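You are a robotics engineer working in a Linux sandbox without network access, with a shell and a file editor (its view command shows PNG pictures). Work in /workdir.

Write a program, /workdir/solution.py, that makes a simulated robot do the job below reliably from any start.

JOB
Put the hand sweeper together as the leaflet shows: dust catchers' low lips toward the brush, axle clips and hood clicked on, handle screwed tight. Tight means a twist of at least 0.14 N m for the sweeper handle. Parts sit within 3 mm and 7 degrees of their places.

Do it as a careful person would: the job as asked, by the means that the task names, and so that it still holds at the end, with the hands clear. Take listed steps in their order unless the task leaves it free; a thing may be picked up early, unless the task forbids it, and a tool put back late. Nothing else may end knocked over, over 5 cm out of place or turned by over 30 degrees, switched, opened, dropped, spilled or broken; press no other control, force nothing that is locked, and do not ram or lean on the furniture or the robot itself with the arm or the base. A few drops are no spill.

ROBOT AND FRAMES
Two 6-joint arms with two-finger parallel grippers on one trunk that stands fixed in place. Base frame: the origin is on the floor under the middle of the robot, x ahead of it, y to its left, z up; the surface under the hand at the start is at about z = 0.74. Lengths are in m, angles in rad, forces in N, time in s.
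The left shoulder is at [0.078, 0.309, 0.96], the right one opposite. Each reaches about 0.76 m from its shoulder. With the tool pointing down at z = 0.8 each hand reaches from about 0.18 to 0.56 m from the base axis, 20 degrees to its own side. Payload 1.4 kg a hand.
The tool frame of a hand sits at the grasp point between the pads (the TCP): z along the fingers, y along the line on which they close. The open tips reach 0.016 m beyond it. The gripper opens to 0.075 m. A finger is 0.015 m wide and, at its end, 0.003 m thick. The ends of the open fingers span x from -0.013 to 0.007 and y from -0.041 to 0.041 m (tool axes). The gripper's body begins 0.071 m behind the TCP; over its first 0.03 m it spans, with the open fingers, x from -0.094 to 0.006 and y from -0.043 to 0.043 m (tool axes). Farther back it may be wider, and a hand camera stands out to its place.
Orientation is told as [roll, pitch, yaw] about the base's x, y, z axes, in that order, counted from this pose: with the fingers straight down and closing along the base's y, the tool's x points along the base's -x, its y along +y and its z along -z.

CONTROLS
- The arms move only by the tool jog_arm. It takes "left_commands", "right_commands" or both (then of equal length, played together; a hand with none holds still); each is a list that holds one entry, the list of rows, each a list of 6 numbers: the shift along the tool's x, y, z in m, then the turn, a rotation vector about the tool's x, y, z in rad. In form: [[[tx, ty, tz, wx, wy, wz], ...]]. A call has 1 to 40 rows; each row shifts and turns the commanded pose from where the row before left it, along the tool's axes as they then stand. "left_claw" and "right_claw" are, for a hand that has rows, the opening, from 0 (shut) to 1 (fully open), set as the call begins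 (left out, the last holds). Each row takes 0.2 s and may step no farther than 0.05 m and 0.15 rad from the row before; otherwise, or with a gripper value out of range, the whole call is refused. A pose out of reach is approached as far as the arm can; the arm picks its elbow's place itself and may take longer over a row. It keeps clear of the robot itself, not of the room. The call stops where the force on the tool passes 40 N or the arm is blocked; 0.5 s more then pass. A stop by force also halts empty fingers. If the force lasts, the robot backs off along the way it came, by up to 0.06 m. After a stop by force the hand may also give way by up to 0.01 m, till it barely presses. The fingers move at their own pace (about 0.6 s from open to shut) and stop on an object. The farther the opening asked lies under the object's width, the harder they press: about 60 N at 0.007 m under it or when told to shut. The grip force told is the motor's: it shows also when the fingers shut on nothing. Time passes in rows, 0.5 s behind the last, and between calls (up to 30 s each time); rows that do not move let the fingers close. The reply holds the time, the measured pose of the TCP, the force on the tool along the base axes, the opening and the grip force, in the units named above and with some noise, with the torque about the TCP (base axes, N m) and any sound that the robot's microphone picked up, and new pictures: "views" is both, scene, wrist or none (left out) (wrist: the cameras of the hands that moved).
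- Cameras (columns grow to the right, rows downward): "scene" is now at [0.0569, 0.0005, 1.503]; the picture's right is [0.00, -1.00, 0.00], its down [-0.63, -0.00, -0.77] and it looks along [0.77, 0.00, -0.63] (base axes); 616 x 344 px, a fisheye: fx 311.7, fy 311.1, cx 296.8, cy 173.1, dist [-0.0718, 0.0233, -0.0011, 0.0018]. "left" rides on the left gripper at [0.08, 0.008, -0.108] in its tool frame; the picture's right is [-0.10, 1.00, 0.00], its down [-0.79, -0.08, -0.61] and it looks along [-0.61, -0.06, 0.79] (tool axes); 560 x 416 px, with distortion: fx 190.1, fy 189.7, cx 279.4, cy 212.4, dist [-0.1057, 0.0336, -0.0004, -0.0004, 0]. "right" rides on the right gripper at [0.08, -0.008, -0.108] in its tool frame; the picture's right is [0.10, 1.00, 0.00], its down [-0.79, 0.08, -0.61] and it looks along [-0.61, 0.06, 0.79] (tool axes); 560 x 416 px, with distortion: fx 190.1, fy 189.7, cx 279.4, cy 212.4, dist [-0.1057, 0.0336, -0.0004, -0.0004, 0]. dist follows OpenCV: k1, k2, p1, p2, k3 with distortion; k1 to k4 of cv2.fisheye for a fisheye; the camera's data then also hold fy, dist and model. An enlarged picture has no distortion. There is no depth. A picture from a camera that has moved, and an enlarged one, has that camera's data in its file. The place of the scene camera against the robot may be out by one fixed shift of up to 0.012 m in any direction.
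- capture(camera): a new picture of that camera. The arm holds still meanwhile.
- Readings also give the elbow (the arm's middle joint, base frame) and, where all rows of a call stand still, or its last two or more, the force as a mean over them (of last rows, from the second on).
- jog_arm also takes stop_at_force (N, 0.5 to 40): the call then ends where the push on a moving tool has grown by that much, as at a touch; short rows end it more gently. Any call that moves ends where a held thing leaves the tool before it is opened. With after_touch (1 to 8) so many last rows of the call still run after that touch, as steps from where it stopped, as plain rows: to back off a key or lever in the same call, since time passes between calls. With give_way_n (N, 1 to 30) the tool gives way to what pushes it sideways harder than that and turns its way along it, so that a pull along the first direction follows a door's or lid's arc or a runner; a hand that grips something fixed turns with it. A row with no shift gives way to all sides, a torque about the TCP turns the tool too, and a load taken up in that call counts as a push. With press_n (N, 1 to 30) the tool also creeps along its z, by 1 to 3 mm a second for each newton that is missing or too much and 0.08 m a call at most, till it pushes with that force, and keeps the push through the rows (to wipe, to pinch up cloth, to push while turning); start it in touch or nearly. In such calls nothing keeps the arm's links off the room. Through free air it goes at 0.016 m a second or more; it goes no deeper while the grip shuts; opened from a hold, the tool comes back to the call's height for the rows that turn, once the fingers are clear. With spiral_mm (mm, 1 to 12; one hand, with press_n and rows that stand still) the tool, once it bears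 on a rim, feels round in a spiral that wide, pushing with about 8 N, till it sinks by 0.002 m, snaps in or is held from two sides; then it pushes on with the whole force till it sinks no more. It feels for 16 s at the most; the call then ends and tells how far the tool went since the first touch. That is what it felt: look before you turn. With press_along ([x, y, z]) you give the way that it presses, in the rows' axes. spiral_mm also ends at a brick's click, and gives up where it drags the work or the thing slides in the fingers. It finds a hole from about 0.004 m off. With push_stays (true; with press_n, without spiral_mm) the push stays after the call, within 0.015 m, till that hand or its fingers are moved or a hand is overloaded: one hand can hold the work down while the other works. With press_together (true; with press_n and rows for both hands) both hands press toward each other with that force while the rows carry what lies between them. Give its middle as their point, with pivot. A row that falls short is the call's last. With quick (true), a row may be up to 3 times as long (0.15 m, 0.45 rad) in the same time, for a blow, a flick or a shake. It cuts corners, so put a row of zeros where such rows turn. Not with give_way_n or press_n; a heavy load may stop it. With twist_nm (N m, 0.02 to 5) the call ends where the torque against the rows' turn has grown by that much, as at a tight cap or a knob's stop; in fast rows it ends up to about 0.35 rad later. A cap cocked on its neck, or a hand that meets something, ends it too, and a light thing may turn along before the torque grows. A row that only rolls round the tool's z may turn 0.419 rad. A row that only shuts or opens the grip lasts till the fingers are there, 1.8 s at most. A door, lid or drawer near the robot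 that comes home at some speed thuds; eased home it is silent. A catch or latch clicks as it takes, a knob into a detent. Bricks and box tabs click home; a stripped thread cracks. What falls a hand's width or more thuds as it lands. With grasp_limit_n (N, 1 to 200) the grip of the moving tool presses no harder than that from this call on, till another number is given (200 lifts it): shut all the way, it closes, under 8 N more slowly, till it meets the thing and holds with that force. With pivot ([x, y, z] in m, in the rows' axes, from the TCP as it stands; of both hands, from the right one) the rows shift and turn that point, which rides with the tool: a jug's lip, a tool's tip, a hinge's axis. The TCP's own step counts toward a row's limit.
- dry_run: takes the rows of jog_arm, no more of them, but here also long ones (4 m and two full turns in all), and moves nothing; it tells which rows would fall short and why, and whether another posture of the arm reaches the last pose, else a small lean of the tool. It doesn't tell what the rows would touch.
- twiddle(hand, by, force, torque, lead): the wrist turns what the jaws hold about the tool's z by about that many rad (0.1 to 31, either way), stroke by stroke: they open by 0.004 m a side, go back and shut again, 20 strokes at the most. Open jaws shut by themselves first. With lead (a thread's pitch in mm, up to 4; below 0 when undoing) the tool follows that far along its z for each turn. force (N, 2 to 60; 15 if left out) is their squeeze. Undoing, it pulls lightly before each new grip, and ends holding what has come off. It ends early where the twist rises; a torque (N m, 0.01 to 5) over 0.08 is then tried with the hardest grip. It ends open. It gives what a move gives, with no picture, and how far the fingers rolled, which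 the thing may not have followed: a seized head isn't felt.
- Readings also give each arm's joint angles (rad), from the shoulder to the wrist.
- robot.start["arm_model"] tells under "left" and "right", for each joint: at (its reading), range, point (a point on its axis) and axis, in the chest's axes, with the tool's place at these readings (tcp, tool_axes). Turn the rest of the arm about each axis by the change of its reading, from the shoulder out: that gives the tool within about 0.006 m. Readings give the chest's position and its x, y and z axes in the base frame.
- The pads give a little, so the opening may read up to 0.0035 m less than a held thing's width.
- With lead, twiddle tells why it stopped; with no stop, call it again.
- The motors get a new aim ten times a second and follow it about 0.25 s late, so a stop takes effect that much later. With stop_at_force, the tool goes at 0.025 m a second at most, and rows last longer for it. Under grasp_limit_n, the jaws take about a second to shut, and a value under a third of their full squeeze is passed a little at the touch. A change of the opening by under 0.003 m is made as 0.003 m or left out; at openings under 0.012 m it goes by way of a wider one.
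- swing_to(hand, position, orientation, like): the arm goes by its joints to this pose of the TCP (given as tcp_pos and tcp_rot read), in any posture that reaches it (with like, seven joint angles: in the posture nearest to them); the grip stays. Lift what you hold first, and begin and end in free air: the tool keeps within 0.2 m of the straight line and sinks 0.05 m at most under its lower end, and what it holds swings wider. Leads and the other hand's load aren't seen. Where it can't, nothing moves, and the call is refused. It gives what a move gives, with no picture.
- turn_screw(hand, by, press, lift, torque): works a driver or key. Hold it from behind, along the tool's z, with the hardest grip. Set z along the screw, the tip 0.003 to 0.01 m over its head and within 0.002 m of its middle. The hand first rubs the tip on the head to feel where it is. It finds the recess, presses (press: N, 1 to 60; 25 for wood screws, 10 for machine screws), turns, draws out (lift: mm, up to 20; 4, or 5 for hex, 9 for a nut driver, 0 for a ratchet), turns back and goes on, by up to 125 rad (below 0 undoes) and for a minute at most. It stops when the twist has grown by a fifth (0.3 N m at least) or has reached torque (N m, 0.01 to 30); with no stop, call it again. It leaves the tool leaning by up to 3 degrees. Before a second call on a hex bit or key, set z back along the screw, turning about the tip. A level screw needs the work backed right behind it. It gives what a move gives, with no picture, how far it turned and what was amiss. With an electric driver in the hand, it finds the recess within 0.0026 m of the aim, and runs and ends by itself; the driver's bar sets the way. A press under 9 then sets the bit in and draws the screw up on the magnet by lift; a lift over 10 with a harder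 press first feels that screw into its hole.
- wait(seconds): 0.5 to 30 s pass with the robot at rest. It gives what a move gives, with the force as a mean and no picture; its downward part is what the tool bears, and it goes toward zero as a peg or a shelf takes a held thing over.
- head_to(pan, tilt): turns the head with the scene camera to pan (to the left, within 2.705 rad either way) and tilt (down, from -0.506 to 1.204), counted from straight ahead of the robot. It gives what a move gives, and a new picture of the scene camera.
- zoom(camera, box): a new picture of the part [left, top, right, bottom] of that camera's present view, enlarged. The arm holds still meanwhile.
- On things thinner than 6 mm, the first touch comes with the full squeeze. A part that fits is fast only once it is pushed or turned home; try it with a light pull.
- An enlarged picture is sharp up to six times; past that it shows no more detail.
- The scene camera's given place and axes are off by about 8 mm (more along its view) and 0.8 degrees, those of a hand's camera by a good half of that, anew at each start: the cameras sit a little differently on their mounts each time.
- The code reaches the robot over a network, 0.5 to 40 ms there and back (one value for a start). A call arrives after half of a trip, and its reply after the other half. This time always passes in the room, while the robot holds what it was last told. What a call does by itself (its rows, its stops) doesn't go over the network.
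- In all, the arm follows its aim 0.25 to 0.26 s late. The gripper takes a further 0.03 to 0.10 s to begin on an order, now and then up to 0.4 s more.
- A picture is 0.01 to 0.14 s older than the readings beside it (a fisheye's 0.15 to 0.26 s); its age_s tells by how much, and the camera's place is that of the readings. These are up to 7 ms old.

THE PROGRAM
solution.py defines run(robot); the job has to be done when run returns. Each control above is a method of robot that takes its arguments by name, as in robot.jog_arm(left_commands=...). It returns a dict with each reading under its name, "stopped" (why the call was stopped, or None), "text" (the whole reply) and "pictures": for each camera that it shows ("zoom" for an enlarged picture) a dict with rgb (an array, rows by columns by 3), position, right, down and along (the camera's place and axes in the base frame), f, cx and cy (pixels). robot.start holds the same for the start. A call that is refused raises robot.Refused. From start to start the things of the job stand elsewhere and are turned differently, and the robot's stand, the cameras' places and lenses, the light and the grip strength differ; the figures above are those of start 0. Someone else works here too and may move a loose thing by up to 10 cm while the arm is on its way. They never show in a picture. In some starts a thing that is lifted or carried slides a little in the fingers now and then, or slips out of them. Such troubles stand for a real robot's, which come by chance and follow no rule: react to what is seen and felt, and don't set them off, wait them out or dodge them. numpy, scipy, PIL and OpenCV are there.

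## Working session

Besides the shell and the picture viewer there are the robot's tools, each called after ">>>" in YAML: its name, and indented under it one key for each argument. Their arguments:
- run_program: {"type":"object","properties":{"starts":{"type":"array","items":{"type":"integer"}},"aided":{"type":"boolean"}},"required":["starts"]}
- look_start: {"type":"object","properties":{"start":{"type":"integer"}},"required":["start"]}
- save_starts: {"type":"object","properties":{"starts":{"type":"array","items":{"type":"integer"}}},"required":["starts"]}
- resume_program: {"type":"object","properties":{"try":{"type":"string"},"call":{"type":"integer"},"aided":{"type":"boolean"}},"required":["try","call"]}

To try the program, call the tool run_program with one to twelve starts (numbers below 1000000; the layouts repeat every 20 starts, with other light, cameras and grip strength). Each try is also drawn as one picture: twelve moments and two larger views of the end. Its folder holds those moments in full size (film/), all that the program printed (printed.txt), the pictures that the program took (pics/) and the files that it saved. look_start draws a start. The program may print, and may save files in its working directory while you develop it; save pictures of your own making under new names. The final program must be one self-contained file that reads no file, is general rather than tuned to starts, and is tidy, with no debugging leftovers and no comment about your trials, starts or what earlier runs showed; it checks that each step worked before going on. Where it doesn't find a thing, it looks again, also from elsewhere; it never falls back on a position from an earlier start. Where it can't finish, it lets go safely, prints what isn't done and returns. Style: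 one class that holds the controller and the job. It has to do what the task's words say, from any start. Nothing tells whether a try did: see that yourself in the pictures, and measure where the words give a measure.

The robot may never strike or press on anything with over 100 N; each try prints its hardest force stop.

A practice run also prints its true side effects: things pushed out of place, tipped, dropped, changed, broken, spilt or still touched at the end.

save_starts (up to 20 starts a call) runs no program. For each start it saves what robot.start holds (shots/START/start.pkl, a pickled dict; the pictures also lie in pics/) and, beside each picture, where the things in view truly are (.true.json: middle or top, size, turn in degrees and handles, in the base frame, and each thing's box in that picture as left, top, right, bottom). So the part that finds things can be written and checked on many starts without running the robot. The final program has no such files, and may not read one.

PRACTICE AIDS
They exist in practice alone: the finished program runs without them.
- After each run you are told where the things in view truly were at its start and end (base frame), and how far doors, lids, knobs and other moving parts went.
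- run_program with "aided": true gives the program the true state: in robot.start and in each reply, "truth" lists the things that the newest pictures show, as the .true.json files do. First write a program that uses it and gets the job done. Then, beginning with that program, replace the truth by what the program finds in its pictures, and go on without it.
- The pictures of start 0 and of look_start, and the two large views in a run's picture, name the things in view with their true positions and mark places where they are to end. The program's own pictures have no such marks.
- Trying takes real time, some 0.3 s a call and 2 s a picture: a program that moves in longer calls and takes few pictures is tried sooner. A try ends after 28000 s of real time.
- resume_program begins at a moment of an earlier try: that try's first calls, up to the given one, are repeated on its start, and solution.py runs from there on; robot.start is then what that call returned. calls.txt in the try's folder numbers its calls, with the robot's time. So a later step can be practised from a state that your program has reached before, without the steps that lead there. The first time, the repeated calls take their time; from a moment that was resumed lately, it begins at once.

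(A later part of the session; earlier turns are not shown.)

```bash
cd /workdir; sed -n 331,660p src/d_job.py
```

```text
        self.doubt, arm.seen_at = self.doubt + np.diag(drift ** 2), arm.joints
        view.sure = self.take_bearings(arm, view)
        if part and not view.sure:
            whole = self.look(arm)
            if norm(gap(view.told, whole.told)) > 0.7:  # The arm was still swaying.
                view = self.picture(arm.side, self.framing(arm, part))
            view.sure = whole.sure
        view.pose, view.hidden_by = self.where(arm) @ arm.mount, self.hands()
        return view

    def take_bearings(self, arm, view):
        """Correct the board's pose and the joints' offsets by the fixed things in a view (a Kalman step)."""
        table, tool = self.sensitivity(arm), self.where(arm)
        view.pose, view.hidden_by = tool @ arm.mount, self.hands()
        marks = [self.ground, self.frame] + [part for part in self.parts
                                             if part.goal is not None and part.kind.spin is None]
        fit = None
        for more in (0, 1, 3):
            doubt = self.doubt + np.diag(np.r_[np.full(3, 3.0), 0, 0, 0.3, np.full(12, 0.005)] * more) ** 2
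            trial = wide_fit(view, [(mark.form, mark.pose) for mark in marks], self.bodies(*marks), pose(tool[:3, 3]),
                             1.2 * np.sqrt(np.diag(table @ doubt @ table.T)))
            if not fit or trial.share > fit.share + 0.06:
                fit, before = trial, doubt
            if fit.share > 0.66 or fit.count < ENOUGH_EDGES / 2:
                break
        if fit.share < 0.55 or fit.count < ENOUGH_EDGES:
            return False
        noise = fit.doubt + np.diag([0.1, 0.1, 0.1, 0.05, 0.05, 0.05]) ** 2
        gain, so_far = before @ table.T @ np.linalg.inv(table @ before @ table.T + noise), np.zeros(18)
        for _ in range(3):
            step = gain @ (gap(self.where(arm), inverse(fit.motion) @ tool) + table @ so_far) - so_far
            self.board, so_far = self.board @ inverse(screw(step[:6])), so_far + step
            for each in self.arms:
                each.offsets = each.offsets + step[each.slots]
        self.doubt = before - gain @ table @ before
        for each in self.arms:
            self.note_pose(each, each.told)
        return True

    def refit(self, view, part, shift, tilt):
        """Measure a part's pose anew. Tells whether it was seen."""
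        shift, tilt = ((1.2, 1, 0.2), 0.2) if part.stands else (shift, tilt)
        fit = fit_part(view, part.kind, part.pose, self.bodies(part), shift, tilt)
        seen = fit.share > 0.52 and fit.count > 20
        if seen:
            part.pose = fit.pose
        return seen

    def find_again(self, view, part):
        """Measure a loose part whose pose is only roughly known, or find where it has gone to."""
        if part.stands and self.refit(view, part, 0, 0):
            return
        sort, bodies, part.stands = part.kind, self.bodies(part), False
        fits = [fit_loose(view, sort, part.pose, bodies, 4)]
        if fits[0].share < 0.75 or fits[0].count < 30:
            fits += filter(None, [spot(view, sort, bodies)])
        best = max(fits, key=lambda fit: fit.worth)
        twins = sorted([best.pose, best.pose @ HALF_TURN], key=lambda twin: norm(gap(part.pose, twin)[3:]))
        twins = twins if sort is CATCHER else twins[:1]
        best = max((fit_loose(view, sort, twin, bodies, 2) for twin in twins), key=lambda fit: fit.worth)
        if best.share < 0.55 or best.count < 25:
            part.pose = None
            raise Setback(f'the {sort.name} is not where it was')
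        part.pose = best.pose

    def refit_frame(self, view):
        """The frame has a little play in its nest, and takes the fitted parts along."""
        fitted = [part for part in self.parts if part.goal is not None]
        rigid = [self.frame] + [part for part in fitted if part.kind.clicks]
        fit = fine_fit([view], [(thing.form, thing.pose) for thing in rigid], self.bodies(*rigid), self.frame.pose,
                       [0.7, 0.7, 0.4, 0.05, 0.05, 0.25], reaches=(4, 2))
        if fit.share > 0.5:
            for thing in [self.frame] + fitted:
                thing.pose = fit.motion @ thing.pose

    def refit_load(self, view, arm, slack=1.0):
        """Measure how the hand holds its load, which may have slid or swung between the pads."""
        part, pad, best = arm.load, shifted(self.where(arm), self.where(arm)[:3, :3] @ PAD), None
        for wide in (slack, 4):
            spread = np.minimum(wide * np.array([1.5, 0.6, 1.5, 1, 3, 1]), [9, 1, 9, 1.5, 20, 1.5])
            fit = wide_fit(view, [(part.form, part.pose)], self.bodies(part), pad, spread)
            if not best or fit.share > best.share + 0.08:
                best = fit
            if best.share > 0.62:
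                break
        seen = best.share > 0.38 and best.count > 15
        if seen:
            part.pose = upright(part.kind, best.motion @ part.pose, part.pose[:3, 2])
            arm.grip = inverse(self.where(arm)) @ part.pose
        return seen

    # ------------------------------------------------------------ planning

    def strain(self, arm, tool):
        """How near a tool pose lies to the end of the arm's range: 0 well within, over 5 beyond it."""
        tool = self.board @ tool
        joints, stretch = joints_of(arm.side, tool)
        joints = joints - arm.offsets
        spare = np.minimum(joints - JOINT_LOW, JOINT_HIGH - joints)
        spare[2] = 1 if stretch > 200 and joints[2] > JOINT_LOW[2] + 0.05 else 0
        strain = max((stretch - 470) / 7.5, (0.25 - spare.min()) * 28, 0)
        return max(strain, (22 - trunk_room(arm.side, joints)) / 2.5) if tool[0, 3] < 420 and strain < 6 else strain

    def ways(self, part, place, pairs):
        """Those (arm, hold) pairs with which a part can be taken from or put at a pose, each with its cost."""
        found, bodies = [], self.bodies(part) + [(SURROUNDINGS, pose())]
        for arm, hold in pairs:
            tool, lenient = place @ hold.tool, float(arm.load is part or part.awkward)
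            if (place[:3, :3] @ hold.way)[2] > -0.4:
                continue
            strain = self.strain(arm, tool)
            if strain < 5 + lenient:
                nearby = [shifted(tool, -HOVER * place[:3, :3] @ hold.way), shifted(tool, 30 * Z)]
                nearby += [place @ step @ hold.tool for step in hold.onward]
                strain = max(strain, *(self.strain(arm, each) for each in nearby))
            if strain < 5 + lenient:
                centres, radii = hand_balls(round(hold.width + JAW_PLAY))
                room = clearance(bodies, carry(tool, centres[~TIPS]), radii[~TIPS], 8)
                tips = clearance(bodies, carry(tool, centres[TIPS]) + 3 * Z, radii[TIPS], 8)
                if room > 1.5 - 1.5 * lenient and tips > 1.8 - 1.5 * lenient:
                    cost = (hold.cost + strain + strain ** 2 / 5 + max(8 - room, 0) + 2 * max(3.5 - tips, 0)
                            + part.failed[arm.side, id(hold)])
                    found.append(SimpleNamespace(arm=arm, hold=hold, place=place, cost=cost))
        return found

    def meeting(self, part, giver, taker):
        """The cost and the pose in the air at which a part can go from one hand to the other, or None."""
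        centres, radii = hand_balls(round(taker.hold.width + JAW_PLAY))
        hand = hand_shape(round(giver.hold.width + JAW_PLAY)), giver.hold.tool
        if clearance([hand], carry(taker.hold.tool, centres), radii) < 9:
            return None
        left, right = (way.hold.tool[:3, 2] for way in sorted((giver, taker), key=lambda way: way.arm.side))
        across, up = unit(right - left), -unit(right + left)
        axes, choices = np.array([np.cross(across, up), across, up]), []
        for pitch, yaw, roll in itertools.product((-40, -20, 0), (-25, 0, 25), (-15, 0, 15)):
            place = inverse(self.board) @ pose(MEETING, turn(yaw * Z) @ turn(pitch * Y) @ turn(roll * X) @ axes)
            strain = sum(self.strain(way.arm, shifted(place @ way.hold.tool, -back * place[:3, :3] @ way.hold.way))
                         for way in (giver, taker) for back in (0, 50))
            choices.append((strain + (abs(pitch + 20) + abs(yaw) + abs(roll)) / 40, place))
        for cost, place in sorted(choices, key=lambda choice: choice[0])[:4]:
            if cost < 6 and all(self.room(way.arm, place @ way.hold.tool, 60, 20, alone=True) > 15
                                for way in (giver, taker)):
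                return cost, place
        return None

    def route(self, part, starts, ends):
        """The cheapest way from one of starts to one of ends, by one hand or from hand to hand, or None."""
        routes = [SimpleNamespace(cost=start.cost + end.cost, first=start, then='put', place=end.place)
                  for start in starts for end in ends if start.arm is end.arm and start.hold is end.hold]
        pairs = sorted(((start.cost + end.cost + 8, start, end) for start in starts for end in ends
                        if start.arm is not end.arm), key=lambda pair: pair[0])
        for cost, start, end in pairs[:60]:
            if any(route.cost < cost for route in routes):
                break
            met = self.meeting(part, start, end)
            if met:
                routes.append(SimpleNamespace(cost=cost + met[0], first=start, then='pass', place=met[1], taker=end))
        return min(routes, key=lambda route: route.cost, default=None)

    def free_places(self, part, lies):
        """Poses in which a part can be laid on the bare board, the nearest first."""
        taken, used, found = np.zeros((1200, 600), np.uint8), collections.Counter(), []
        for form, place in self.bodies(part):
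            for corners in (carry(place, hull) for hull in form.hulls):
                if corners[:, 2].max() > 2:
                    cv2.fillConvexPoly(taken, cv2.convexHull((corners[:, :2] + (300, 600)).astype(np.int32)), 1)
        taken = cv2.dilate(taken, cv2.getStructuringElement(cv2.MORPH_ELLIPSE, (19, 19)))
        for lie, yaw in itertools.product(lies, range(0, 360, 30)):
            lie = turned(lie, yaw * Z)
            outline = carry(lie, part.form.dots)[:, :2].astype(int)
            for x, y in itertools.product(range(-120, 121, 40), range(-360, 361, 36)):
                feet = outline + (x, y)
                if (np.abs(feet) < (158, 400)).all() and not taken[feet[:, 1] + 600, feet[:, 0] + 300].any():
                    found.append((norm((x, y) - part.pose[:2, 3]) + 2 * abs(x + 60), yaw, shifted(lie, (x, y, 0))))
        for _, yaw, place in sorted(found, key=lambda item: item[0]):
            slot = yaw, round(place[2, 1]), round(place[1, 3] / 150)
            used[slot] += 1
            if used[slot] == 1:
                yield place

    def strokes(self, part):
        """Strokes of a fingertip that would draw a part nearer, the most useful first, with their costs."""
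        dots, bodies, found = carry(part.pose, part.form.dots), self.bodies(part), []
        pairs = [(arm, hold) for arm in self.arms for hold in part.kind.holds]
        for yaw, share in itertools.product(range(-60, 61, 30), (0.1, 0.5, 0.9)):
            way = turn(yaw * Z) @ -X
            across = dots @ np.cross(Z, way)
            off = np.abs(across - across.min() - share * np.ptp(across))
            touch = dots[np.argmin(dots @ way + 3 * off)]
            place, length = part.pose, 0
            while length < 60 and clearance(bodies, carry(place, part.form.dots) + 5 * Z, 0, 1) > -3:
                place, length = pushed(part.form, place, touch + length * way, 5 * way), length + 5
            if length >= 20:
                cost = min([grasp.cost for grasp in self.ways(part, place, pairs)], default=20)
                found.append((cost + gap(part.pose, place)[0] / 15, touch, way, length, place))
        return sorted(found, key=lambda stroke: stroke[0])

    def way_to_pull(self, part):
        """The best route for hooking the shut fingertips behind a part and drawing it nearer, or None."""
        centres, radii = hand_balls(0)
        routes = []
        for cost, touch, way, length, place in self.strokes(part):
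            if any(route.cost < PULLING_COST + cost + 4 for route in routes):
                break
            pairs = []
            for arm, aside, tilt, roll in itertools.product(self.arms, (-25, 0, 25), (20, 32, 42, 50), (-60, 0, 60)):
                out = touch - carry(inverse(self.board), first_joint(arm.side))
                axes = turn((math.degrees(math.atan2(out[1], out[0])) + aside) * Z) @ turn(-tilt * Y) @ turn(roll * Z)
                tips = centres[TIPS] @ (axes @ DOWN).T
                tool, run_up = pose([*touch[:2], 3] - tips[tips[:, 2].argmin()], axes @ DOWN), 0
                while clearance([(part.form, part.pose)], carry(tool, centres), radii, 4) < 3.5 and run_up < 40:
                    tool, run_up = shifted(tool, -3 * way), run_up + 3
                stroke = (length + run_up - 4) * way
                pairs.append((arm, SimpleNamespace(
                    tool=inverse(part.pose) @ tool, way=-part.pose[2, :3], width=-JAW_PLAY, stroke=stroke,
                    cost=run_up / 4 + abs(roll) / 50, onward=[pose(stroke @ part.pose[:3, :3])])))
            for hook in self.ways(part, part.pose, pairs):
                end = shifted(part.pose @ hook.hold.tool, hook.hold.stroke)
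                if clearance(self.bodies(part), carry(end, centres), radii, 3) > 2:
                    routes.append(SimpleNamespace(cost=PULLING_COST + cost + hook.cost, first=hook, then='pull',
                                                  place=place))
        return min(routes, key=lambda route: route.cost, default=None)

    def plan(self, part, goal):
        """The cheapest route of a part to its goal, if need be with a stop on the board."""
        sort = part.kind
        pairs = [(arm, hold) for arm in self.arms for hold in sort.holds]
        held = [(arm, altered(arm.hold, tool=inverse(arm.grip))) for arm in self.arms if arm.load is part]
        starts = [SimpleNamespace(arm=arm, hold=hold, cost=0) for arm, hold in held] or [
            way for twin in (sort.twins if sort is HANDLE or sort.spin and not part.stands else [pose()])
            for way in self.ways(part, part.pose @ twin, pairs)]
        place = shifted(self.frame.pose @ goal, sort.drop * Z)
        ends = [end for twin in sort.twins
                for end in self.ways(part, place @ twin, [pair for pair in pairs + held if pair[1].final])]
        routes = list(filter(None, [self.route(part, starts, ends)]))
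        if starts and not (routes and routes[0].cost < 25):
            for place in itertools.islice(self.free_places(part, sort.flat), 80):
                lay = min(((start.cost + way.cost, start) for start in starts
                           for way in self.ways(part, place, [(start.arm, start.hold)])),
                          key=lambda pair: pair[0], default=None)
                onward = lay and self.route(part, self.ways(part, place, pairs), ends)
                if onward:
                    routes.append(SimpleNamespace(cost=lay[0] + onward.cost + 10, first=lay[1], then='lay', place=place))
                if len(routes) > 8:
                    break
        route = min(routes, key=lambda route: route.cost, default=None)
        if held or part.stands:
            return route
        if route:
            stretch = joints_of(route.first.arm.side, self.board @ route.first.place @ route.first.hold.tool)[1]
            if stretch < FAR_PICK or part.pulls > 1:
                return route
        return self.way_to_pull(part) or route

    # ------------------------------------------------------------ handling

    def close_in(self, arm, part, hold):
        """Bring the open fingers round a part by sight."""
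        self.park(self.other(arm))
        if arm.astray:
            self.park(arm)
        part.failed[arm.side, id(hold)] += 2
        opening, planned = hold.width + JAW_PLAY, part.pose
        tool, table = part.pose @ hold.tool, self.sensitivity(arm)[:3]
        wary = 3 * math.sqrt(np.trace(table @ self.doubt @ table.T))
        above = shifted(tool, -20 * part.pose[:3, :3] @ hold.way + 25 * Z)
        while self.room(arm, above, opening, 60, alone=True) < min(wary + 12, 45) and above[2, 3] < 200:
            above = shifted(above, 10 * Z)
        self.travel(arm, above, opening=opening)
        self.find_again(self.look(arm, part), part)
        part.pose = upright(part.kind, part.pose, planned[:3, 2])
        moved_by = gap(planned, part.pose)
        if norm(moved_by[:3]) > 15 or norm(moved_by[3:]) > 12:
            raise Setback(f'the {part.kind.name} lies otherwise than it seemed')
        for _ in range(3):
            back = -HOVER * part.pose[:3, :3] @ hold.way
            self.move(arm, shifted(part.pose @ hold.tool, back), 0.5)
            self.settle(arm)
            view = self.look(arm, part)
            if not self.refit(view, part, 2, 2):
                self.find_again(view, part)
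            part.pose = upright(part.kind, part.pose, planned[:3, 2])
            if norm(gap(self.where(arm), shifted(part.pose @ hold.tool, back))[:3]) < 4:
                break
        self.move(arm, part.pose @ hold.tool, 0.15, free=False)
        self.settle(arm)
        if gap(self.where(arm), part.pose @ hold.tool)[2] < -3:
            self.shift(arm, back)
            raise Setback(f'the fingers do not get down to the {part.kind.name}')

    def pick(self, arm, part, hold):
        self.close_in(arm, part, hold)
        self.grip(arm, part, hold, part.pose)
        self.shift(arm, 30 * Z)
        self.check_load(arm, self.look(arm, part), 2)

    def pull(self, arm, part, hold, place):
        """Hook the shut fingertips behind a part and draw it to about this place."""
        part.pulls += 1
        self.close_in(arm, part, hold)
        self.shift(arm, hold.stroke, 0.15)
        part.pose = place
        self.shift(arm, 45 * Z - 12 * unit(hold.stroke))
        self.find_again(self.look(arm, part), part)

    def grip(self, arm, part, hold, place):
        """Shut the fingers on a part. They centre it and square it to themselves."""
        grip = inverse(self.where(arm)) @ place
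        self.set_jaws(arm, 0, grasp_limit_n=200)
        if not holds(arm, hold):
            self.set_jaws(arm, hold.width + JAW_PLAY)
            self.shift(arm, -35 * place[:3, :3] @ hold.way)
            raise Setback(f'the fingers missed the {part.kind.name}')
        closing, pad = grip[:3, :3] @ hold.tool[:3, 1], carry(grip @ hold.tool, PAD)
        arm.grip = shifted(turned(grip, np.degrees(np.cross(closing, Y)), pad), -pad[1] * Y)
        arm.load, arm.hold, arm.unseen, part.goal, part.stands = part, hold, 0, None, False
        self.note_pose(arm, arm.told)

    def check_load(self, arm, view, slack=1.0):
        """See and feel that the load is still there."""
        arm.unseen = 0 if holds(arm, arm.hold) and self.refit_load(view, arm, slack) else arm.unseen + 1
        if not holds(arm, arm.hold) or arm.unseen > 2:
            arm.unsure = True
            raise Setback(f'the {arm.load.kind.name} is not in the fingers as it was')

    def let_go(self, arm, play=9):
        """Take the strain off the joints, then open the fingers."""
        arm.load, arm.push, arm.goal, arm.lead = None, 0, arm.joints, np.zeros(6)
        self.send(arm, [joints_of(arm.side, arm.told)[0]])
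        self.set_jaws(arm, max(arm.hold.width + play, 13), 2)
```

```bash
cd /workdir; sed -n 661,960p src/d_job.py
```

```text
    def hand_over(self, giver, place, taker, hold):
        """Hold the load up for the other hand, which closes in on it by sight."""
        part = giver.load
        self.travel(giver, place @ inverse(giver.grip), pace=0.7)
        self.check_load(giver, self.look(giver, part))
        self.travel(taker, shifted(part.pose @ hold.tool, -75 * part.pose[:3, :3] @ hold.way),
                    opening=hold.width + JAW_PLAY)
        error = np.eye(4)
        for spread, back in ((5, 26), (2, 22), (1.5, 0)):
            view = self.look(taker, part)
            fit = fit_part(view, part.kind, error @ part.pose, self.bodies(part), spread, spread)
            if fit.share < 0.5:
                raise Setback(f'the {taker.side} hand does not see the {part.kind.name}')
            error = fit.pose @ inverse(part.pose)
            self.move(taker, shifted(fit.pose @ hold.tool, -back * fit.pose[:3, :3] @ hold.way), 0.4 if back else 0.15)
        self.grip(taker, part, hold, fit.pose)
        self.let_go(giver, JAW_PLAY)
        self.shift(giver, -60 * part.pose[:3, :3] @ giver.hold.way, 0.4)
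        self.park(giver)
        self.check_load(taker, self.look(taker, part), 2)

    def lay_down(self, arm, place):
        part = arm.load
        self.travel(arm, shifted(place, 25 * Z) @ inverse(arm.grip), pace=0.7)
        self.check_load(arm, self.look(arm, part))
        self.move(arm, shifted(place, -Z) @ inverse(arm.grip), 0.15, free=False)
        self.let_go(arm)
        part.pose = place
        self.shift(arm, 35 * Z)

    def line_up(self, arm, goal):
        """Hold the load just over a pose in the frame, by sight."""
        above = shifted(goal, (arm.load.kind.entry + 10) * Z)
        for _ in range(5):
            self.move(arm, self.frame.pose @ above @ inverse(arm.grip), 0.3)
            view = self.look(arm, arm.load)
            self.refit_frame(view)
            self.check_load(arm, view, 0.5)
            miss = gap(arm.load.pose, self.frame.pose @ above)
            if view.sure and norm(miss[:2]) < 2.5 and miss[2] < 3 and norm(miss[3:]) < 1.3:
                break
        if not view.sure:
            raise Setback('the frame is not seen well enough')
        self.square_up(arm, self.frame.pose @ above)
        miss = gap(arm.load.pose, self.frame.pose @ above)
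        if norm(miss[:2]) > 7 or norm(miss[3:]) > 5:
            arm.unsure = True
            raise Setback(f'the {arm.load.kind.name} cannot be lined up in this grip')

    def sink(self, arm, place):
        """Lower the load into the frame in stages, pushing lightly where it sticks. Tells whether it got there."""
        sort = arm.load.kind
        for height in (7, 4, 1.5):
            self.glide(arm, shifted(place, (sort.entry + height) * Z))
        for height in [*np.arange(sort.entry - 3, sort.drop + 2, -6), sort.drop - 1]:
            self.glide(arm, shifted(place, height * Z))
            deep_enough = place[2, 3] + max(height + 3.5, sort.down)
            if arm.load.pose[2, 3] > deep_enough:
                arm.push = SEATING_PUSH
                self.drive(arm, [arm.goal] * 2, free=False)
                if arm.load.pose[2, 3] > deep_enough:
                    return False
        return holds(arm, arm.hold)

    def clicked(self):
        return 'snap' in self.heard or 'click' in self.heard

    def press(self, arm):
        """Push the load straight down, harder and harder, till it clicks."""
        start, per_newton, push = arm.joints, give(arm.side, arm.joints, arm.grip[:3, 3], -1), 8
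        while not self.clicked() and push < 50 and norm(arm.force) < 37 and holds(arm, arm.hold):
            push += min(6, 38.5 - norm(arm.force))
            with contextlib.suppress(Setback):  # A hard push may count as being blocked, which ends it.
                self.send(arm, [start + push * per_newton] * 2)
        if norm(gap(arm.aim, arm.told)[:3]) > 20:
            with contextlib.suppress(Setback):
                self.send(arm, [start + share * push * per_newton for share in (0.6, 0.3, 0.1, 0)])
        arm.goal, arm.lead = start, np.zeros(6)

    def fit_in(self, arm, place):
        """Sink the load into its place, and click it on or start its thread if it is so made. Tells whether it went."""
        sort, self.heard = arm.load.kind, ''
        there = self.sink(arm, place)
        if there and sort.clicks and not self.clicked():
            self.press(arm)
        if there and sort is HANDLE:
            arm.push = THREAD_PUSH
            self.swing(arm, self.where(arm), np.arange(-5, -FIRST_TURN - 1, -5), 0.5)
            there = arm.load.pose[2, 3] < place[2, 3] + sort.drop + 4
        return self.clicked() if sort.clicks else there

    def swing(self, arm, tool, yaws, pace):
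        """Take the hand round the boss, through a tool pose turned by each of yaws."""
        path = [self.joints_for(arm, turned(tool, yaw * Z, self.frame.pose[:3, 3])) for yaw in yaws]
        self.drive(arm, path, pace, free=False)

    def put(self, arm, place, goal):
        """Bring the load to its place in the frame, let go, and see that it sits."""
        part, sort = arm.load, arm.load.kind
        seat = inverse(self.frame.pose) @ shifted(place, -sort.drop * Z)
        self.travel(arm, shifted(self.frame.pose @ seat, (sort.entry + 20) * Z) @ inverse(arm.grip), pace=0.7)
        self.check_load(arm, self.look(arm, part))
        asides, along = list(ASIDES), 0
        for _ in ASIDES:
            aimed = shifted(seat, asides[0] + along * Y)
            self.line_up(arm, aimed)
            before = arm.load.pose
            if self.fit_in(arm, self.frame.pose @ aimed):
                break
            roll = gap(before, arm.load.pose)[3]
            if sort in (CATCHER, COMB) and abs(roll) > 0.5:  # The higher end has landed on a clip.
                along -= 0.6 * np.sign(roll)
            else:
                asides.pop(0)
            arm.push = 0
            self.move(arm, shifted(self.frame.pose @ seat, (sort.entry + 20) * Z) @ inverse(arm.grip))
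            if arm.astray:
                raise Setback(f'the {sort.name} does not click on')
        else:
            arm.unsure = True
            raise Setback(f'the {sort.name} catches on the frame')
        self.let_go(arm)
        part.pose, part.goal = shifted(self.frame.pose @ seat, sort.drop * Z * (sort is HANDLE)), goal
        self.shift(arm, -45 * self.where(arm)[:3, 2] if sort is HANDLE else 36 * Z)
        if not sort.clicks:
            self.check_seat(arm, part)

    def check_seat(self, arm, part):
        """See that a fitted part sits in its place, if need be from a second point; if not, it is loose again."""
        for step in (None, 20 * Z + 15 * Y):
            if step is not None:
                self.shift(arm, step, 0.4)
            view = self.look(arm, part)
            near, far = (fit_part(view, part.kind, part.pose, self.bodies(part), *spread)
                         for spread in ((0.7, 1), (4, 6)))
            if near.share > 0.3 and (far.share < max(near.share + 0.12, 0.6) or sits(part.kind, far.pose, part.pose)):
                if near.share > 0.6 and part.kind is CATCHER:
                    part.pose = shifted(part.pose, np.clip(gap(part.pose, near.pose)[:3], -1.1, 1.1) * [0.5, 1, 0])
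                return
        seat, goal, part.pose, part.goal = part.pose, part.goal, far.pose, None
        self.find_again(view, part)
        if not sits(part.kind, part.pose, seat):
            raise Setback(f'the {part.kind.name} does not sit in its place')
        part.pose, part.goal = seat, goal

    def advance(self, sort, goal):
        """The next step in taking a part of this kind to a goal in the frame. Tells whether it is there."""
        loose = [arm.load for arm in self.arms if arm.load] or [
            part for part in self.parts if part.kind is sort and part.goal is None and part.pose is not None]
        in_the_way = [part for part in loose if (np.abs(gap(self.frame.pose, part.pose)[:2]) < (76, 110)).all()]
        routes = [(route, part) for part in in_the_way or loose[:2] for route in [self.plan(part, goal)] if route]
        if not routes:
            for arm in self.arms:
                arm.unsure = bool(arm.load)
            for part in loose:
                part.awkward = True
                part.pose = part.pose if part.stands or any(arm.load is part for arm in self.arms) else None
            raise Setback(f'no {sort.name} is found within reach')
        route, part = min(routes, key=lambda pair: pair[0].cost)
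        arm = route.first.arm
        if route.then == 'pull':
            self.pull(arm, part, route.first.hold, route.place)
        elif arm.load is None:
            part.pose = route.first.place
            self.pick(arm, part, route.first.hold)
        elif route.then == 'pass':
            self.hand_over(arm, route.place, route.taker.arm, route.taker.hold)
        elif route.then == 'lay':
            self.lay_down(arm, route.place)
        else:
            self.put(arm, route.place, goal)
        return part.goal is goal

    def widest_stroke(self, part):
        """The arm, the hold and the yaws, clockwise from above, of the widest easy stroke on the standing handle."""
        yaws, choices = np.arange(170, -171, -10), []
        for arm, hold in itertools.product(self.arms, [altered(hold, onward=[]) for hold in HANDLE.holds if hold.final]):
            costs = [min([way.cost for way in self.ways(part, shifted(self.frame.pose @ part.goal, 3 * Z)
                                                        @ pose(axes=turn(yaw * Z)), [(arm, hold)])], default=99)
                     for yaw in yaws]
            choices += [(max(costs[first:first + count]) - 0.8 * count, arm, hold, yaws[first:first + count])
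                        for count in range(3, 14) for first in range(len(yaws) - count)]
        cost, *stroke = min(choices, key=lambda choice: choice[0])
        if cost > 50:
            raise Setback('no hand can turn the handle')
        return stroke

    def tighten(self, part):
        """Screw the handle down stroke by stroke, with a grip that slips at a safe twist. Tells whether it is tight."""
        arm, hold, yaws = self.widest_stroke(part)
        arm.hold = hold
        self.park(self.other(arm))
        tool = shifted(self.frame.pose @ part.goal, 3 * Z) @ arm.hold.tool
        first = turned(tool, yaws[0] * Z, self.frame.pose[:3, 3])
        self.travel(arm, shifted(first, -55 * first[:3, 2]), opening=arm.hold.width + JAW_PLAY)
        for back in (25, 0):
            self.look(arm, part)
            self.move(arm, shifted(first, -back * first[:3, 2]), 0.3)
        squeeze, stiff = THREAD_SQUEEZE, 0
        for _ in range(1800 // (yaws[0] - yaws[-1])):
            self.set_jaws(arm, 0, 1, grasp_limit_n=squeeze)
            if not holds(arm, arm.hold):
                raise Setback('the fingers missed the handle')
            arm.push = THREAD_PUSH
            self.swing(arm, tool, yaws[1:], 0.9)
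            twist = arm.twist
            self.let_go(arm, JAW_PLAY)
            seen = self.refit(self.look(arm, part), part, (0.5, 0.5, 2), 0.5)
            height = (inverse(self.frame.pose @ part.goal) @ part.pose)[2, 3]
            stiff = stiff + 1 if twist > TIGHT + FREE_TWIST else 0
            if twist > 2 * TIGHT + FREE_TWIST and (height < 1.2 if seen else stiff > 1):
                self.shift(arm, -55 * self.where(arm)[:3, 2], 0.4)
                return True
            if stiff or seen and height < 0.3:
                squeeze = min(squeeze + 7, THREAD_SQUEEZE + 14)
            self.swing(arm, tool, yaws[-2::-1], 1.2)
        raise Setback('the handle does not come tight')

    def recover(self):
        """Get back to a known state: empty hands clear, a doubtful load put down, and lost parts found."""
        for arm in self.arms:
            arm.push = 0
            if arm.load and (arm.unsure or not holds(arm, arm.hold)):
                part, arm.unsure = arm.load, False
                if arm.opening > 1:
                    self.set_down(arm)
                arm.load, part.pose = None, None
        for arm in self.arms:
            if not arm.parked and (arm.astray or not arm.load):
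                self.shift(arm, 40 * (Z if arm.load else -self.where(arm)[:3, 2]), 0.4)
                self.park(arm)
        if any(part.pose is None for part in self.parts) and not any(arm.load for arm in self.arms):
            self.search()

    def set_down(self, arm):
        """Lower a load onto the bare board, as it would lie or else as it hangs, and let go."""
        part, hold = arm.load, altered(arm.hold, tool=inverse(arm.grip))
        hanging = shifted(pose(axes=part.pose[:3, :3]), -Z * (part.form.dots @ part.pose[2, :3]).min())
        for lies in (part.kind.flat, [hanging]):
            for place in self.free_places(part, lies):
                if self.ways(part, place, [(arm, hold)]):
                    self.travel(arm, shifted(place, 40 * Z) @ hold.tool, pace=0.7)
                    self.move(arm, place @ hold.tool, 0.15, free=False)
                    self.let_go(arm, 20)
                    self.shift(arm, 40 * Z)
                    return
        raise Setback(f'there is no place to put the {part.kind.name} down')

    def insist(self, step, *details):
        """Repeat a step till it tells that it is done, recovering from setbacks."""
        setbacks, shaken = 0, False
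        for _ in range(30):
            try:
                if shaken:
                    self.recover()
                shaken = False
                if step(*details):
                    return
            except Setback:
                setbacks, shaken = setbacks + 1, True
                if setbacks > MOST_SETBACKS:
                    raise
        raise Setback('the steps lead nowhere')

    def get_ready(self):
        self.spot_missing(self.survey(first=True))
        for arm in self.arms:
            self.find_mount(arm)
        for arm in (self.right, self.left):
            self.scout(arm, 50, 190)
        return True

    def assemble(self):
        for sort in LEAFLET:
            for goal in sort.goals:
                if not any(part.goal is goal for part in self.parts):
                    self.insist(self.advance, sort, goal)
        self.insist(self.tighten, next(part for part in self.parts if part.kind is HANDLE))

    def run(self):
        try:
            self.insist(self.get_ready)
            self.assemble()
            print('The sweeper is put together.')
        except (Setback, self.robot.Refused) as trouble:
            left = [part.kind.name for part in self.parts if part.goal is None] or ['tightening the handle']
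            print(f"Not done: {', '.join(left)} ({trouble}).")
        for arm in self.arms:
            try:
                if arm.load:
                    self.set_down(arm)
                self.park(arm)
            except (Setback, self.robot.Refused) as trouble:
                print(f'The {arm.side} hand is not clear: {trouble}.')
```

```bash
cd /workdir; cat src/c_vision.py
```

```text
# ---------------------------------------------------------------- pictures

FACET = 4.5


def view_of(picture):
    """A picture with its lens and the camera's pose as the robot reports it."""
    axes = np.array([picture['right'], picture['down'], picture['along']], float).T
    told = pose(np.array(picture['position']) * 1000, Rotation.from_matrix(axes).as_matrix())
    rgb = np.asarray(picture['rgb'], np.float32)
    return SimpleNamespace(
        rgb=rgb, size=np.array(rgb.shape[1::-1]), told=told, pose=told,
        focal=np.array([picture['f'], picture.get('fy', picture['f'])]),
        centre=np.array([picture['cx'], picture['cy']]),
        model=picture.get('model'), dist=picture.get('dist'), hidden_by=[])


def to_pixels(view, local):
    """Pixels of points given in the camera's axes."""
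    flat = local[..., :2] / np.maximum(local[..., 2:], 1e-3)
    r2, k = (flat ** 2).sum(-1, keepdims=True), view.dist
    if view.model == 'fisheye':
        r = np.sqrt(r2) + 1e-9
        t = np.arctan(r)
        flat = flat * t / r * (1 + k[0] * t ** 2 + k[1] * t ** 4 + k[2] * t ** 6 + k[3] * t ** 8)
    elif view.model:
        mixed = 2 * flat[..., :1] * flat[..., 1:] * [k[2], k[3]] + (r2 + 2 * flat ** 2) * [k[3], k[2]]
        flat = flat * (1 + k[0] * r2 + k[1] * r2 ** 2 + k[4] * r2 ** 3) + mixed
    return flat * view.focal + view.centre


def pixels_of(view, points):
    return to_pixels(view, carry(inverse(view.pose), points))


def inside(view, pixels, margin=3):
    return ((pixels >= margin) & (pixels <= view.size - 1 - margin)).all(-1)


def colours_at(image, pixels):
    flat = pixels.reshape(-1, 2).astype(np.float32)
    count = len(flat)
    flat = np.resize(flat, (count // 1024 + 1, 1024, 2))
    found = cv2.remap(image, flat, None, cv2.INTER_LINEAR, borderMode=cv2.BORDER_REPLICATE)
    return found.reshape(-1, image.shape[2])[:count].reshape(pixels.shape[:-1] + (image.shape[2],))


def colour_changes(paint, normal):
    """Two changes of colour to expect between pairs of surfaces, as shares of their brightness.

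    The first holds in even light. The second tells vivid paints from others by hue, whatever the light,
    and lets steel gleam before whatever lies beyond the board.
    """
    plain = PAINTS[paint]
    shaded = plain * (0.58 + 0.42 * normal[..., 2:])
    even = by_hue = shaded[1] - shaded[0]
    for own, sign in ((0, -1), (1, 1)):
        other, vivid = unit(plain[1 - own]), np.isin(paint[own], VIVID)[:, None]
        hue = plain[own] - (plain[own] * other).sum(1, keepdims=True) * other
        by_hue = np.where(vivid, sign * 1.5 * hue, by_hue)
        even = np.where(vivid & (paint[0] == paint[1])[:, None], 0.6 * even, even)
    shiny = (paint == STEEL) & (paint[::-1] == TABLE)
    by_hue = np.where(shiny.any(0)[:, None], np.where(shiny[1], 1, -1)[:, None] * (1.3 * PAINTS[STEEL] - PAINTS[TABLE]), by_hue)
    return np.stack([even, by_hue], 1) / (np.linalg.norm(shaded.sum(0), axis=1) / 2 + 40)[:, None, None]


def edge_samples(view, bodies, others, spacing=5.0, most=1500):
    """Points on the visible edges of bodies, with the change of colour expected across each."""
    eye, found = view.pose[:3, 3], []
    for form, place in bodies:
        a, b = carry(place, form.edges[:, 0]), carry(place, form.edges[:, 1])
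        front = np.einsum('ekc,ec->ek', form.edges[:, 2:] @ place[:3, :3].T, eye - a) > 0
        wanted = np.where(form.smooth, front[:, 0] != front[:, 1], front.any(1))
        counts = np.linalg.norm(np.cross(unit(a - eye), unit(b - eye)), axis=1) * view.focal[0] / spacing
        counts = (counts + np.arange(len(a)) * 0.618 % 1).astype(int) * wanted
        edge = np.repeat(np.arange(len(a)), counts)
        share = (np.arange(len(edge)) - (np.cumsum(counts) - counts)[edge] + 0.5) / counts[edge]
        found.append(np.c_[a[edge] + share[:, None] * (b - a)[edge], unit(b - a)[edge],
                           np.where(form.smooth[edge], FACET, 0.5)])
    found = np.concatenate(found)
    local = carry(inverse(view.pose), found[:, :3])
    found = found[(local[:, 2] > 0.4 * np.linalg.norm(local, axis=1)) & inside(view, to_pixels(view, local))]
    if len(found) > 3 * most:
        found = found[np.linspace(0, len(found) - 1, 3 * most).astype(int)]
    points, along = found[:, :3], found[:, 3:6]
    distance, sight = np.linalg.norm(points - eye, axis=1), unit(points - eye)
    aside = unit(np.cross(sight, along)) / view.focal[0]
    count = len(points)
    depth, normal, paint, _ = cast(list(bodies) + list(others), eye,
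                                   unit(np.concatenate([sight + k * aside for k in (-0.1, 0.1, -1.5, 1.5)])))
    depth, paint, normal = depth.reshape(4, count), paint.reshape(4, count), normal.reshape(4, count, 3)
    change, beyond = colour_changes(paint[:2], normal[:2]), colour_changes(paint[2:], normal[2:])
    contrast = np.linalg.norm(change, axis=2).max(1)
    wide = (beyond * unit(change)).sum(2).max(1) > 0.6 * contrast
    good = ((np.abs(depth[:2].min(0) - distance) < found[:, 6] + distance / view.focal[0]) & (contrast > 0.12)
            & wide & (paint != UNKNOWN).all(0))
    pixels = pixels_of(view, points[good])
    tangent = unit(pixels_of(view, points[good] + 0.01 * along[good]) - pixels)
    across = tangent[:, ::-1] * [1, -1]
    across *= np.sign((across * (pixels_of(view, points[good] + aside[good]) - pixels)).sum(1))[:, None]
    return SimpleNamespace(points=points[good], pixels=pixels, across=across, change=unit(change[good]),
                           weight=np.minimum(contrast[good] / 0.4, 1))


def edge_candidates(view, samples, reach, blur=0.8):
    """Offsets and strengths of the picture's edges along each sample's normal."""
    steps = np.arange(-reach - 1, reach + 1.01, 0.5)
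    along = samples.across[:, ::-1] * [1, -1]
    line = samples.pixels[:, None] + steps[:, None] * samples.across[:, None]
    image = cv2.GaussianBlur(view.rgb, (0, 0), blur)
    colours = sum(colours_at(image, line + k * along[:, None]) for k in (-1.5, 0, 1.5)) / 3
    slope = np.einsum('nsc,nkc->nsk', colours[:, 2:] - colours[:, :-2], samples.change).max(2)
    left, mid, right = slope[:, :-2], slope[:, 1:-1], slope[:, 2:]
    relative = mid / (np.linalg.norm(colours[:, 2:-2], axis=2) + 40) * blur
    strength = np.where((mid > left) & (mid >= right) & (relative > 0.015),
                        relative / (np.abs(relative) + 0.06), 0)
    offset = steps[2:-2] + 0.25 * np.clip((left - right) / np.minimum(left - 2 * mid + right, -1e-6), -1, 1)
    best = np.argsort(-strength, axis=1)[:, :6]
    return np.take_along_axis(offset, best, 1), np.take_along_axis(strength, best, 1)


def pixel_motion(view, points, pivot):
    """How the pixels of points move with a small shift and turn along the axes of pivot."""
    base, columns = pixels_of(view, points), []
    for k in range(6):
        nudge = pivot @ screw(np.eye(6)[k] * 0.01) @ inverse(pivot)
        columns.append((pixels_of(view, carry(nudge, points)) - base) / 0.01)
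    return np.stack(columns, -1)


def moved(bodies, motion):
    return [(form, motion @ place) for form, place in bodies]


def rough_fit(view, bodies, others, pivot, spread, guesses=3):
    """Rigid motions of bodies, within spread, that lay their edges roughly on the picture's."""
    samples = edge_samples(view, bodies, others, 6.0)
    if len(samples.points) < 15:
        return [np.eye(4)]
    some = np.linspace(0, len(samples.points) - 1, min(len(samples.points), 350)).astype(int)
    motion = pixel_motion(view, samples.points[some], pivot) * spread
    flat = motion.reshape(-1, 6)
    sizes, ways = np.linalg.eigh(flat.T @ flat / len(some))
    sizes = np.sqrt(np.maximum(sizes, 1e-6))
    change = unit(samples.change[some].sum(1))
    wanted = (samples.across[some, :, None] * change[:, None]).reshape(-1, 6).astype(np.float32)
    chance = np.random.default_rng(0)
    found, width = np.zeros((1, 6)), np.ones(6)
    for blur, count, keep in ((5, 4000, 30), (3.5, 2000, 20), (2.2, 1500, 12), (1.4, 1200, 12)):
        image = cv2.GaussianBlur(view.rgb, (0, 0), blur)
        scale = blur / 8 / (np.linalg.norm(image, axis=2, keepdims=True) + 40)
        slopes = np.dstack([cv2.Sobel(image, -1, 1, 0), cv2.Sobel(image, -1, 0, 1)]) * scale
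        trials = np.r_[found, found[np.arange(count) % len(found)]
                       + (chance.normal(size=(count, 6)) * width) @ ways.T]
        at = np.rint(samples.pixels[some] + (trials @ flat.T).reshape(len(trials), -1, 2)).astype(int)
        at = np.clip(at, 0, view.size - 1)
        slope = np.einsum('knc,nc->kn', slopes[at[..., 1], at[..., 0]], wanted)
        score = (slope / (np.abs(slope) + 0.04)) @ samples.weight[some] / samples.weight[some].sum()
        order, found = np.argsort(0.002 * (trials ** 2).sum(1) - score), []
        for trial in trials[order[:400]]:
            if len(found) < keep and all(norm((trial - other) @ ways * sizes) > blur for other in found):
                found.append(trial)
        found, width = np.array(found), np.minimum(0.7, 0.5 * blur / sizes)
    return [pivot @ screw(trial * spread) @ inverse(pivot) for trial in found[:guesses]]


def match(candidates, expected, width):
    """The likeliest edge for each sample, as its offset and a weight."""
    offset, strength = candidates
    worth = strength / (1 + ((offset - expected[:, None]) / width) ** 2) ** 2
    best = worth.argmax(1)[:, None]
    return np.take_along_axis(offset, best, 1)[:, 0], np.take_along_axis(worth, best, 1)[:, 0]


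def fine_fit(views, bodies, others, pivot, spread, motion=np.eye(4), reaches=(6, 3), spacing=4.0):
    """The rigid motion of bodies that lays their edges on those of the pictures.

    spread is how far they may be from where they are given, along and about the axes of pivot.
    The result tells the motion, the share of the edges that were found, and the covariance that is left.
    """
    result = SimpleNamespace(motion=motion, share=0.0, count=0, doubt=np.diag(np.square(spread)))
    prior = np.diag(1 / np.square(spread))
    for reach in reaches:
        rows, weights, offsets, strengths = [], [], [], []
        for view in views:
            samples = edge_samples(view, moved(bodies, motion), others + view.hidden_by, spacing)
            if len(samples.points):
                rows.append(np.einsum('nck,nc->nk', pixel_motion(view, samples.points, motion @ pivot),
                                      samples.across))
                offset, strength = edge_candidates(view, samples, reach)
                offsets.append(offset)
                strengths.append(strength)
                weights.append(samples.weight)
        if sum(map(len, rows)) < 8:
            return result
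        rows, weights = np.concatenate(rows), np.concatenate(weights)
        candidates = np.concatenate(offsets), np.concatenate(strengths)
        so_far, step = screw_of(inverse(pivot) @ motion @ pivot), np.zeros(6)
        for width in np.geomspace(reach, 0.9, 9):
            offset, worth = match(candidates, rows @ step, width)
            weighted = rows.T * worth * weights / (1 + width)
            step = np.linalg.solve(weighted @ rows + prior, weighted @ offset - prior @ so_far)
        motion = screw(screw_of(motion @ pivot @ screw(step) @ inverse(pivot)))
        near = (np.abs(candidates[0] - (rows @ step)[:, None]) < 1.2) & (candidates[1] > 0.3)
        result = SimpleNamespace(motion=motion, share=near.any(1) @ weights / weights.sum(), count=len(rows),
                                 doubt=np.linalg.inv(weighted @ rows + prior))
    return result


def wide_fit(view, bodies, others, pivot, spread):
    """The best fit from several rough guesses."""
    guesses = [np.eye(4)] + rough_fit(view, bodies, others + view.hidden_by, pivot, spread)
    best = max((fine_fit([view], bodies, others, pivot, spread, guess, (6,), 7.0) for guess in guesses),
               key=lambda fit: fit.share)
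    return fine_fit([view], bodies, others, pivot, spread, best.motion, (5, 3))


def rays_of(view, pixels):
    """Directions, over the board, in which a camera sees these pixels."""
    flat = (pixels - view.centre) / view.focal
    for _ in range(12 if view.model else 0):
        flat = np.clip(flat + (pixels - to_pixels(view, np.c_[flat, np.ones(len(flat))])) / view.focal, -3, 3)
    return unit(np.c_[flat, np.ones(len(flat))]) @ view.pose[:3, :3].T


def tint(rgb):
    """Colour coordinates in which shade counts for little."""
    red, green, blue = np.moveaxis(np.log(np.asarray(rgb, float) + 8), -1, 0)
    return np.stack([1.5 * (red - green), blue - green, 0.3 * green], -1)


def paint_map(view, bodies, step):
    """For every step-th pixel: the paint seen there, and the place, paint and body that are expected."""
    grid = np.stack(np.meshgrid(*[np.arange(0, size, step) for size in view.size]), -1)
    rays = rays_of(view, grid.reshape(-1, 2))
    depth, normal, paint, owner = cast(bodies + view.hidden_by, view.pose[:3, 3], rays)
    colours = cv2.GaussianBlur(view.rgb, (0, 0), 0.8)[::step, ::step].reshape(-1, 3)
    wood = (paint == WOOD) & (normal[:, 2] > 0.9)
    if wood.sum() > 200:
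        colours = colours * PAINTS[WOOD] / np.median(colours[wood], axis=0)
    apart = np.linalg.norm(tint(colours)[:, None] - tint([rgb for _, rgb in PALETTE]), axis=2)
    seen, size = np.array([paint for paint, _ in PALETTE])[apart.argmin(1)], grid.shape[:2]
    seen[wood & (seen == TABLE)] = BLUE
    return SimpleNamespace(seen=seen.reshape(size),
                           places=(view.pose[:3, 3] + depth[:, None] * rays).reshape(size + (3,)),
                           expected=paint.reshape(size), hidden=(owner >= len(bodies)).reshape(size))


def silhouette(view, form, place, step):
    """A body's outline, filled, at every step-th pixel, and where its upper left corner lies."""
    hulls = [cv2.convexHull((pixels_of(view, carry(place, corners)) / step).astype(np.float32))[:, 0]
             for corners in form.hulls]
    corner = np.floor(np.concatenate(hulls).min(0)) - 1
    image = np.zeros(np.clip(np.concatenate(hulls).max(0) - corner + 3, 1, 600).astype(int)[::-1], np.uint8)
    for hull in hulls:
        cv2.fillConvexPoly(image, np.rint((hull - corner) * 16).astype(np.int32), 1, shift=4)
    return image.astype(np.float32), corner


def sightings(view, kind, bodies, step=3):
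    """Poses, the likeliest first, in which a part of this kind would explain paint that bodies don't."""
    paints = paint_map(view, bodies, step)
    explained = cv2.dilate(np.isin(paints.expected, kind.paints).astype(np.uint8), np.ones((3, 3))) > 0
    open_ = ~explained & ~paints.hidden
    mask = np.isin(paints.seen, kind.paints) & open_ & (np.abs(paints.places[..., :2]) < SEARCHED).all(2)
    mask = cv2.morphologyEx(mask.astype(np.uint8), cv2.MORPH_OPEN, np.ones((2, 2)))
    votes = np.where(mask > 0, 1, np.where(open_, -0.7, 0)).astype(np.float32)
    count, blobs = cv2.connectedComponents(cv2.dilate(mask, np.ones((5, 5))))
    sizes = np.bincount(blobs[mask > 0], minlength=count)
    eye, found = view.pose[:3, 3], []
    for blob in np.argsort(-sizes)[:4]:
        if sizes[blob] < 12:
            break
        chosen = (blobs == blob) & (mask > 0)
        rows, columns = np.nonzero(chosen)
        middle = np.median(paints.places[chosen], axis=0)
        floor = max(middle[2], 0)
        for lie in kind.lies + kind.leaning:
            for yaw in range(0, kind.period, 6):
                place = shifted(turned(lie, Z * yaw), [*middle[:2], floor])
                image, corner = silhouette(view, kind.form, place, step)
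                high, wide = image.shape
                if image.sum() < 4:
                    continue
                window = np.pad(votes, ((high, high), (wide, wide)))[rows.min():rows.max() + 2 * high,
                                                                     columns.min():columns.max() + 2 * wide]
                _, score, _, at = cv2.minMaxLoc(cv2.matchTemplate(window, image, cv2.TM_CCORR))
                slide = (np.array(at) + [columns.min() - wide, rows.min() - high] - corner) * step
                ray = rays_of(view, pixels_of(view, place[None, :3, 3]) + slide)[0]
                place[:3, 3] = eye + ray * (place[2, 3] - eye[2]) / min(ray[2], -0.05)
                found.append((score / math.sqrt(image.sum()), score / image.sum(), place))
    return [place for _, cover, place in sorted(found, key=lambda item: -item[0]) if cover > 0.25]


def rested(view, form, place, bodies):
    """A pose slid along the line of sight till the body lies on the others."""
    up = view.pose[:3, 3] - place[:3, 3]
    up /= up[2]
    place = shifted(place, up * (TABLE_TOP - carry(place, form.dots)[:, 2].min()))
    for _ in range(45):
        if clearance(bodies, carry(place, form.dots), 0, 1) > -2.5:
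            break
        place = shifted(place, 2 * up)
    return place


def weighed(fit, place, bonus=0.0):
    fit.pose, fit.worth = fit.motion @ place, (fit.share + bonus) * min(fit.count, 400) ** 0.2
    return fit


def fit_part(view, kind, place, bodies, shift, tilt):
    """A part's pose in a picture, from a guess that may be out by shift mm and, about its own axes, tilt degrees."""
    spread = np.r_[np.broadcast_to(shift, 3), np.broadcast_to(tilt, 3)].astype(float)
    if kind.spin is not None:
        spread[3 + kind.spin] = 0.01
    return weighed(wide_fit(view, [(kind.form, place)], bodies, place, spread), place)


def laid_flat(view, kind, place):
    """The pose, on the same line of sight, in which a part would lie flat on the board or the table."""
    place = upright(kind, place)
    lie = max(kind.lies, key=lambda lie: lie[2, :3] @ place[2, :3])
    (a, b), (c, d) = place[:2, :3] @ lie[:2, :3].T
    middle, eye = carry(place, kind.form.middle), view.pose[:3, 3]
    lie = turned(lie, Z * math.degrees(math.atan2(c - b, a + d)))
    height = carry(lie, kind.form.middle)[2] + TABLE_TOP * (np.abs(middle[:2]) > BOARD_HALF).any()
    return shifted(lie, eye + (middle - eye) * (height - eye[2]) / (middle[2] - eye[2]) - carry(lie, kind.form.middle))


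def fit_loose(view, kind, place, bodies, spread):
    """The best fit of a loose part: lying flat, which is likelier, or leaning on something."""
    fits, tried = [fit_part(view, kind, place, bodies, spread, (*kind.lean, spread))], []
    for flat in (laid_flat(view, kind, guess) for guess in (fits[0].pose, place)):
        if all(norm(gap(flat, other)) > 2 for other in tried):
            tried.append(flat)
            fit = wide_fit(view, [(kind.form, flat)], bodies, pose(flat[:3, 3]), [spread, spread, .4, .7, .7, spread])
            dots = carry(fit.motion @ flat, kind.form.dots)
            fits.append(weighed(fit, flat, 0.07 if clearance(bodies, dots, 0, 1) > -2 else -0.1))
    return max(fits, key=lambda fit: fit.worth)


def spot(view, kind, bodies):
    """The best fit of a part of this kind that is in the picture and not among bodies, or None."""
    tried, fits = [], []
    for place in sightings(view, kind, bodies)[:60]:
        if len(tried) < 6 and all(norm(gap(place, b)[:3]) > 12 or norm(gap(place, b)[3:]) > 14 for b in tried):
            tried.append(place)
            fits.append(fit_loose(view, kind, rested(view, kind.form, place, bodies), bodies, 3.5))
    for fit in sorted(fits, key=lambda fit: -fit.worth)[:2]:
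        fits.append(fit_loose(view, kind, fit.pose, bodies, 3))
    return max(fits, key=lambda fit: fit.worth, default=None)
```

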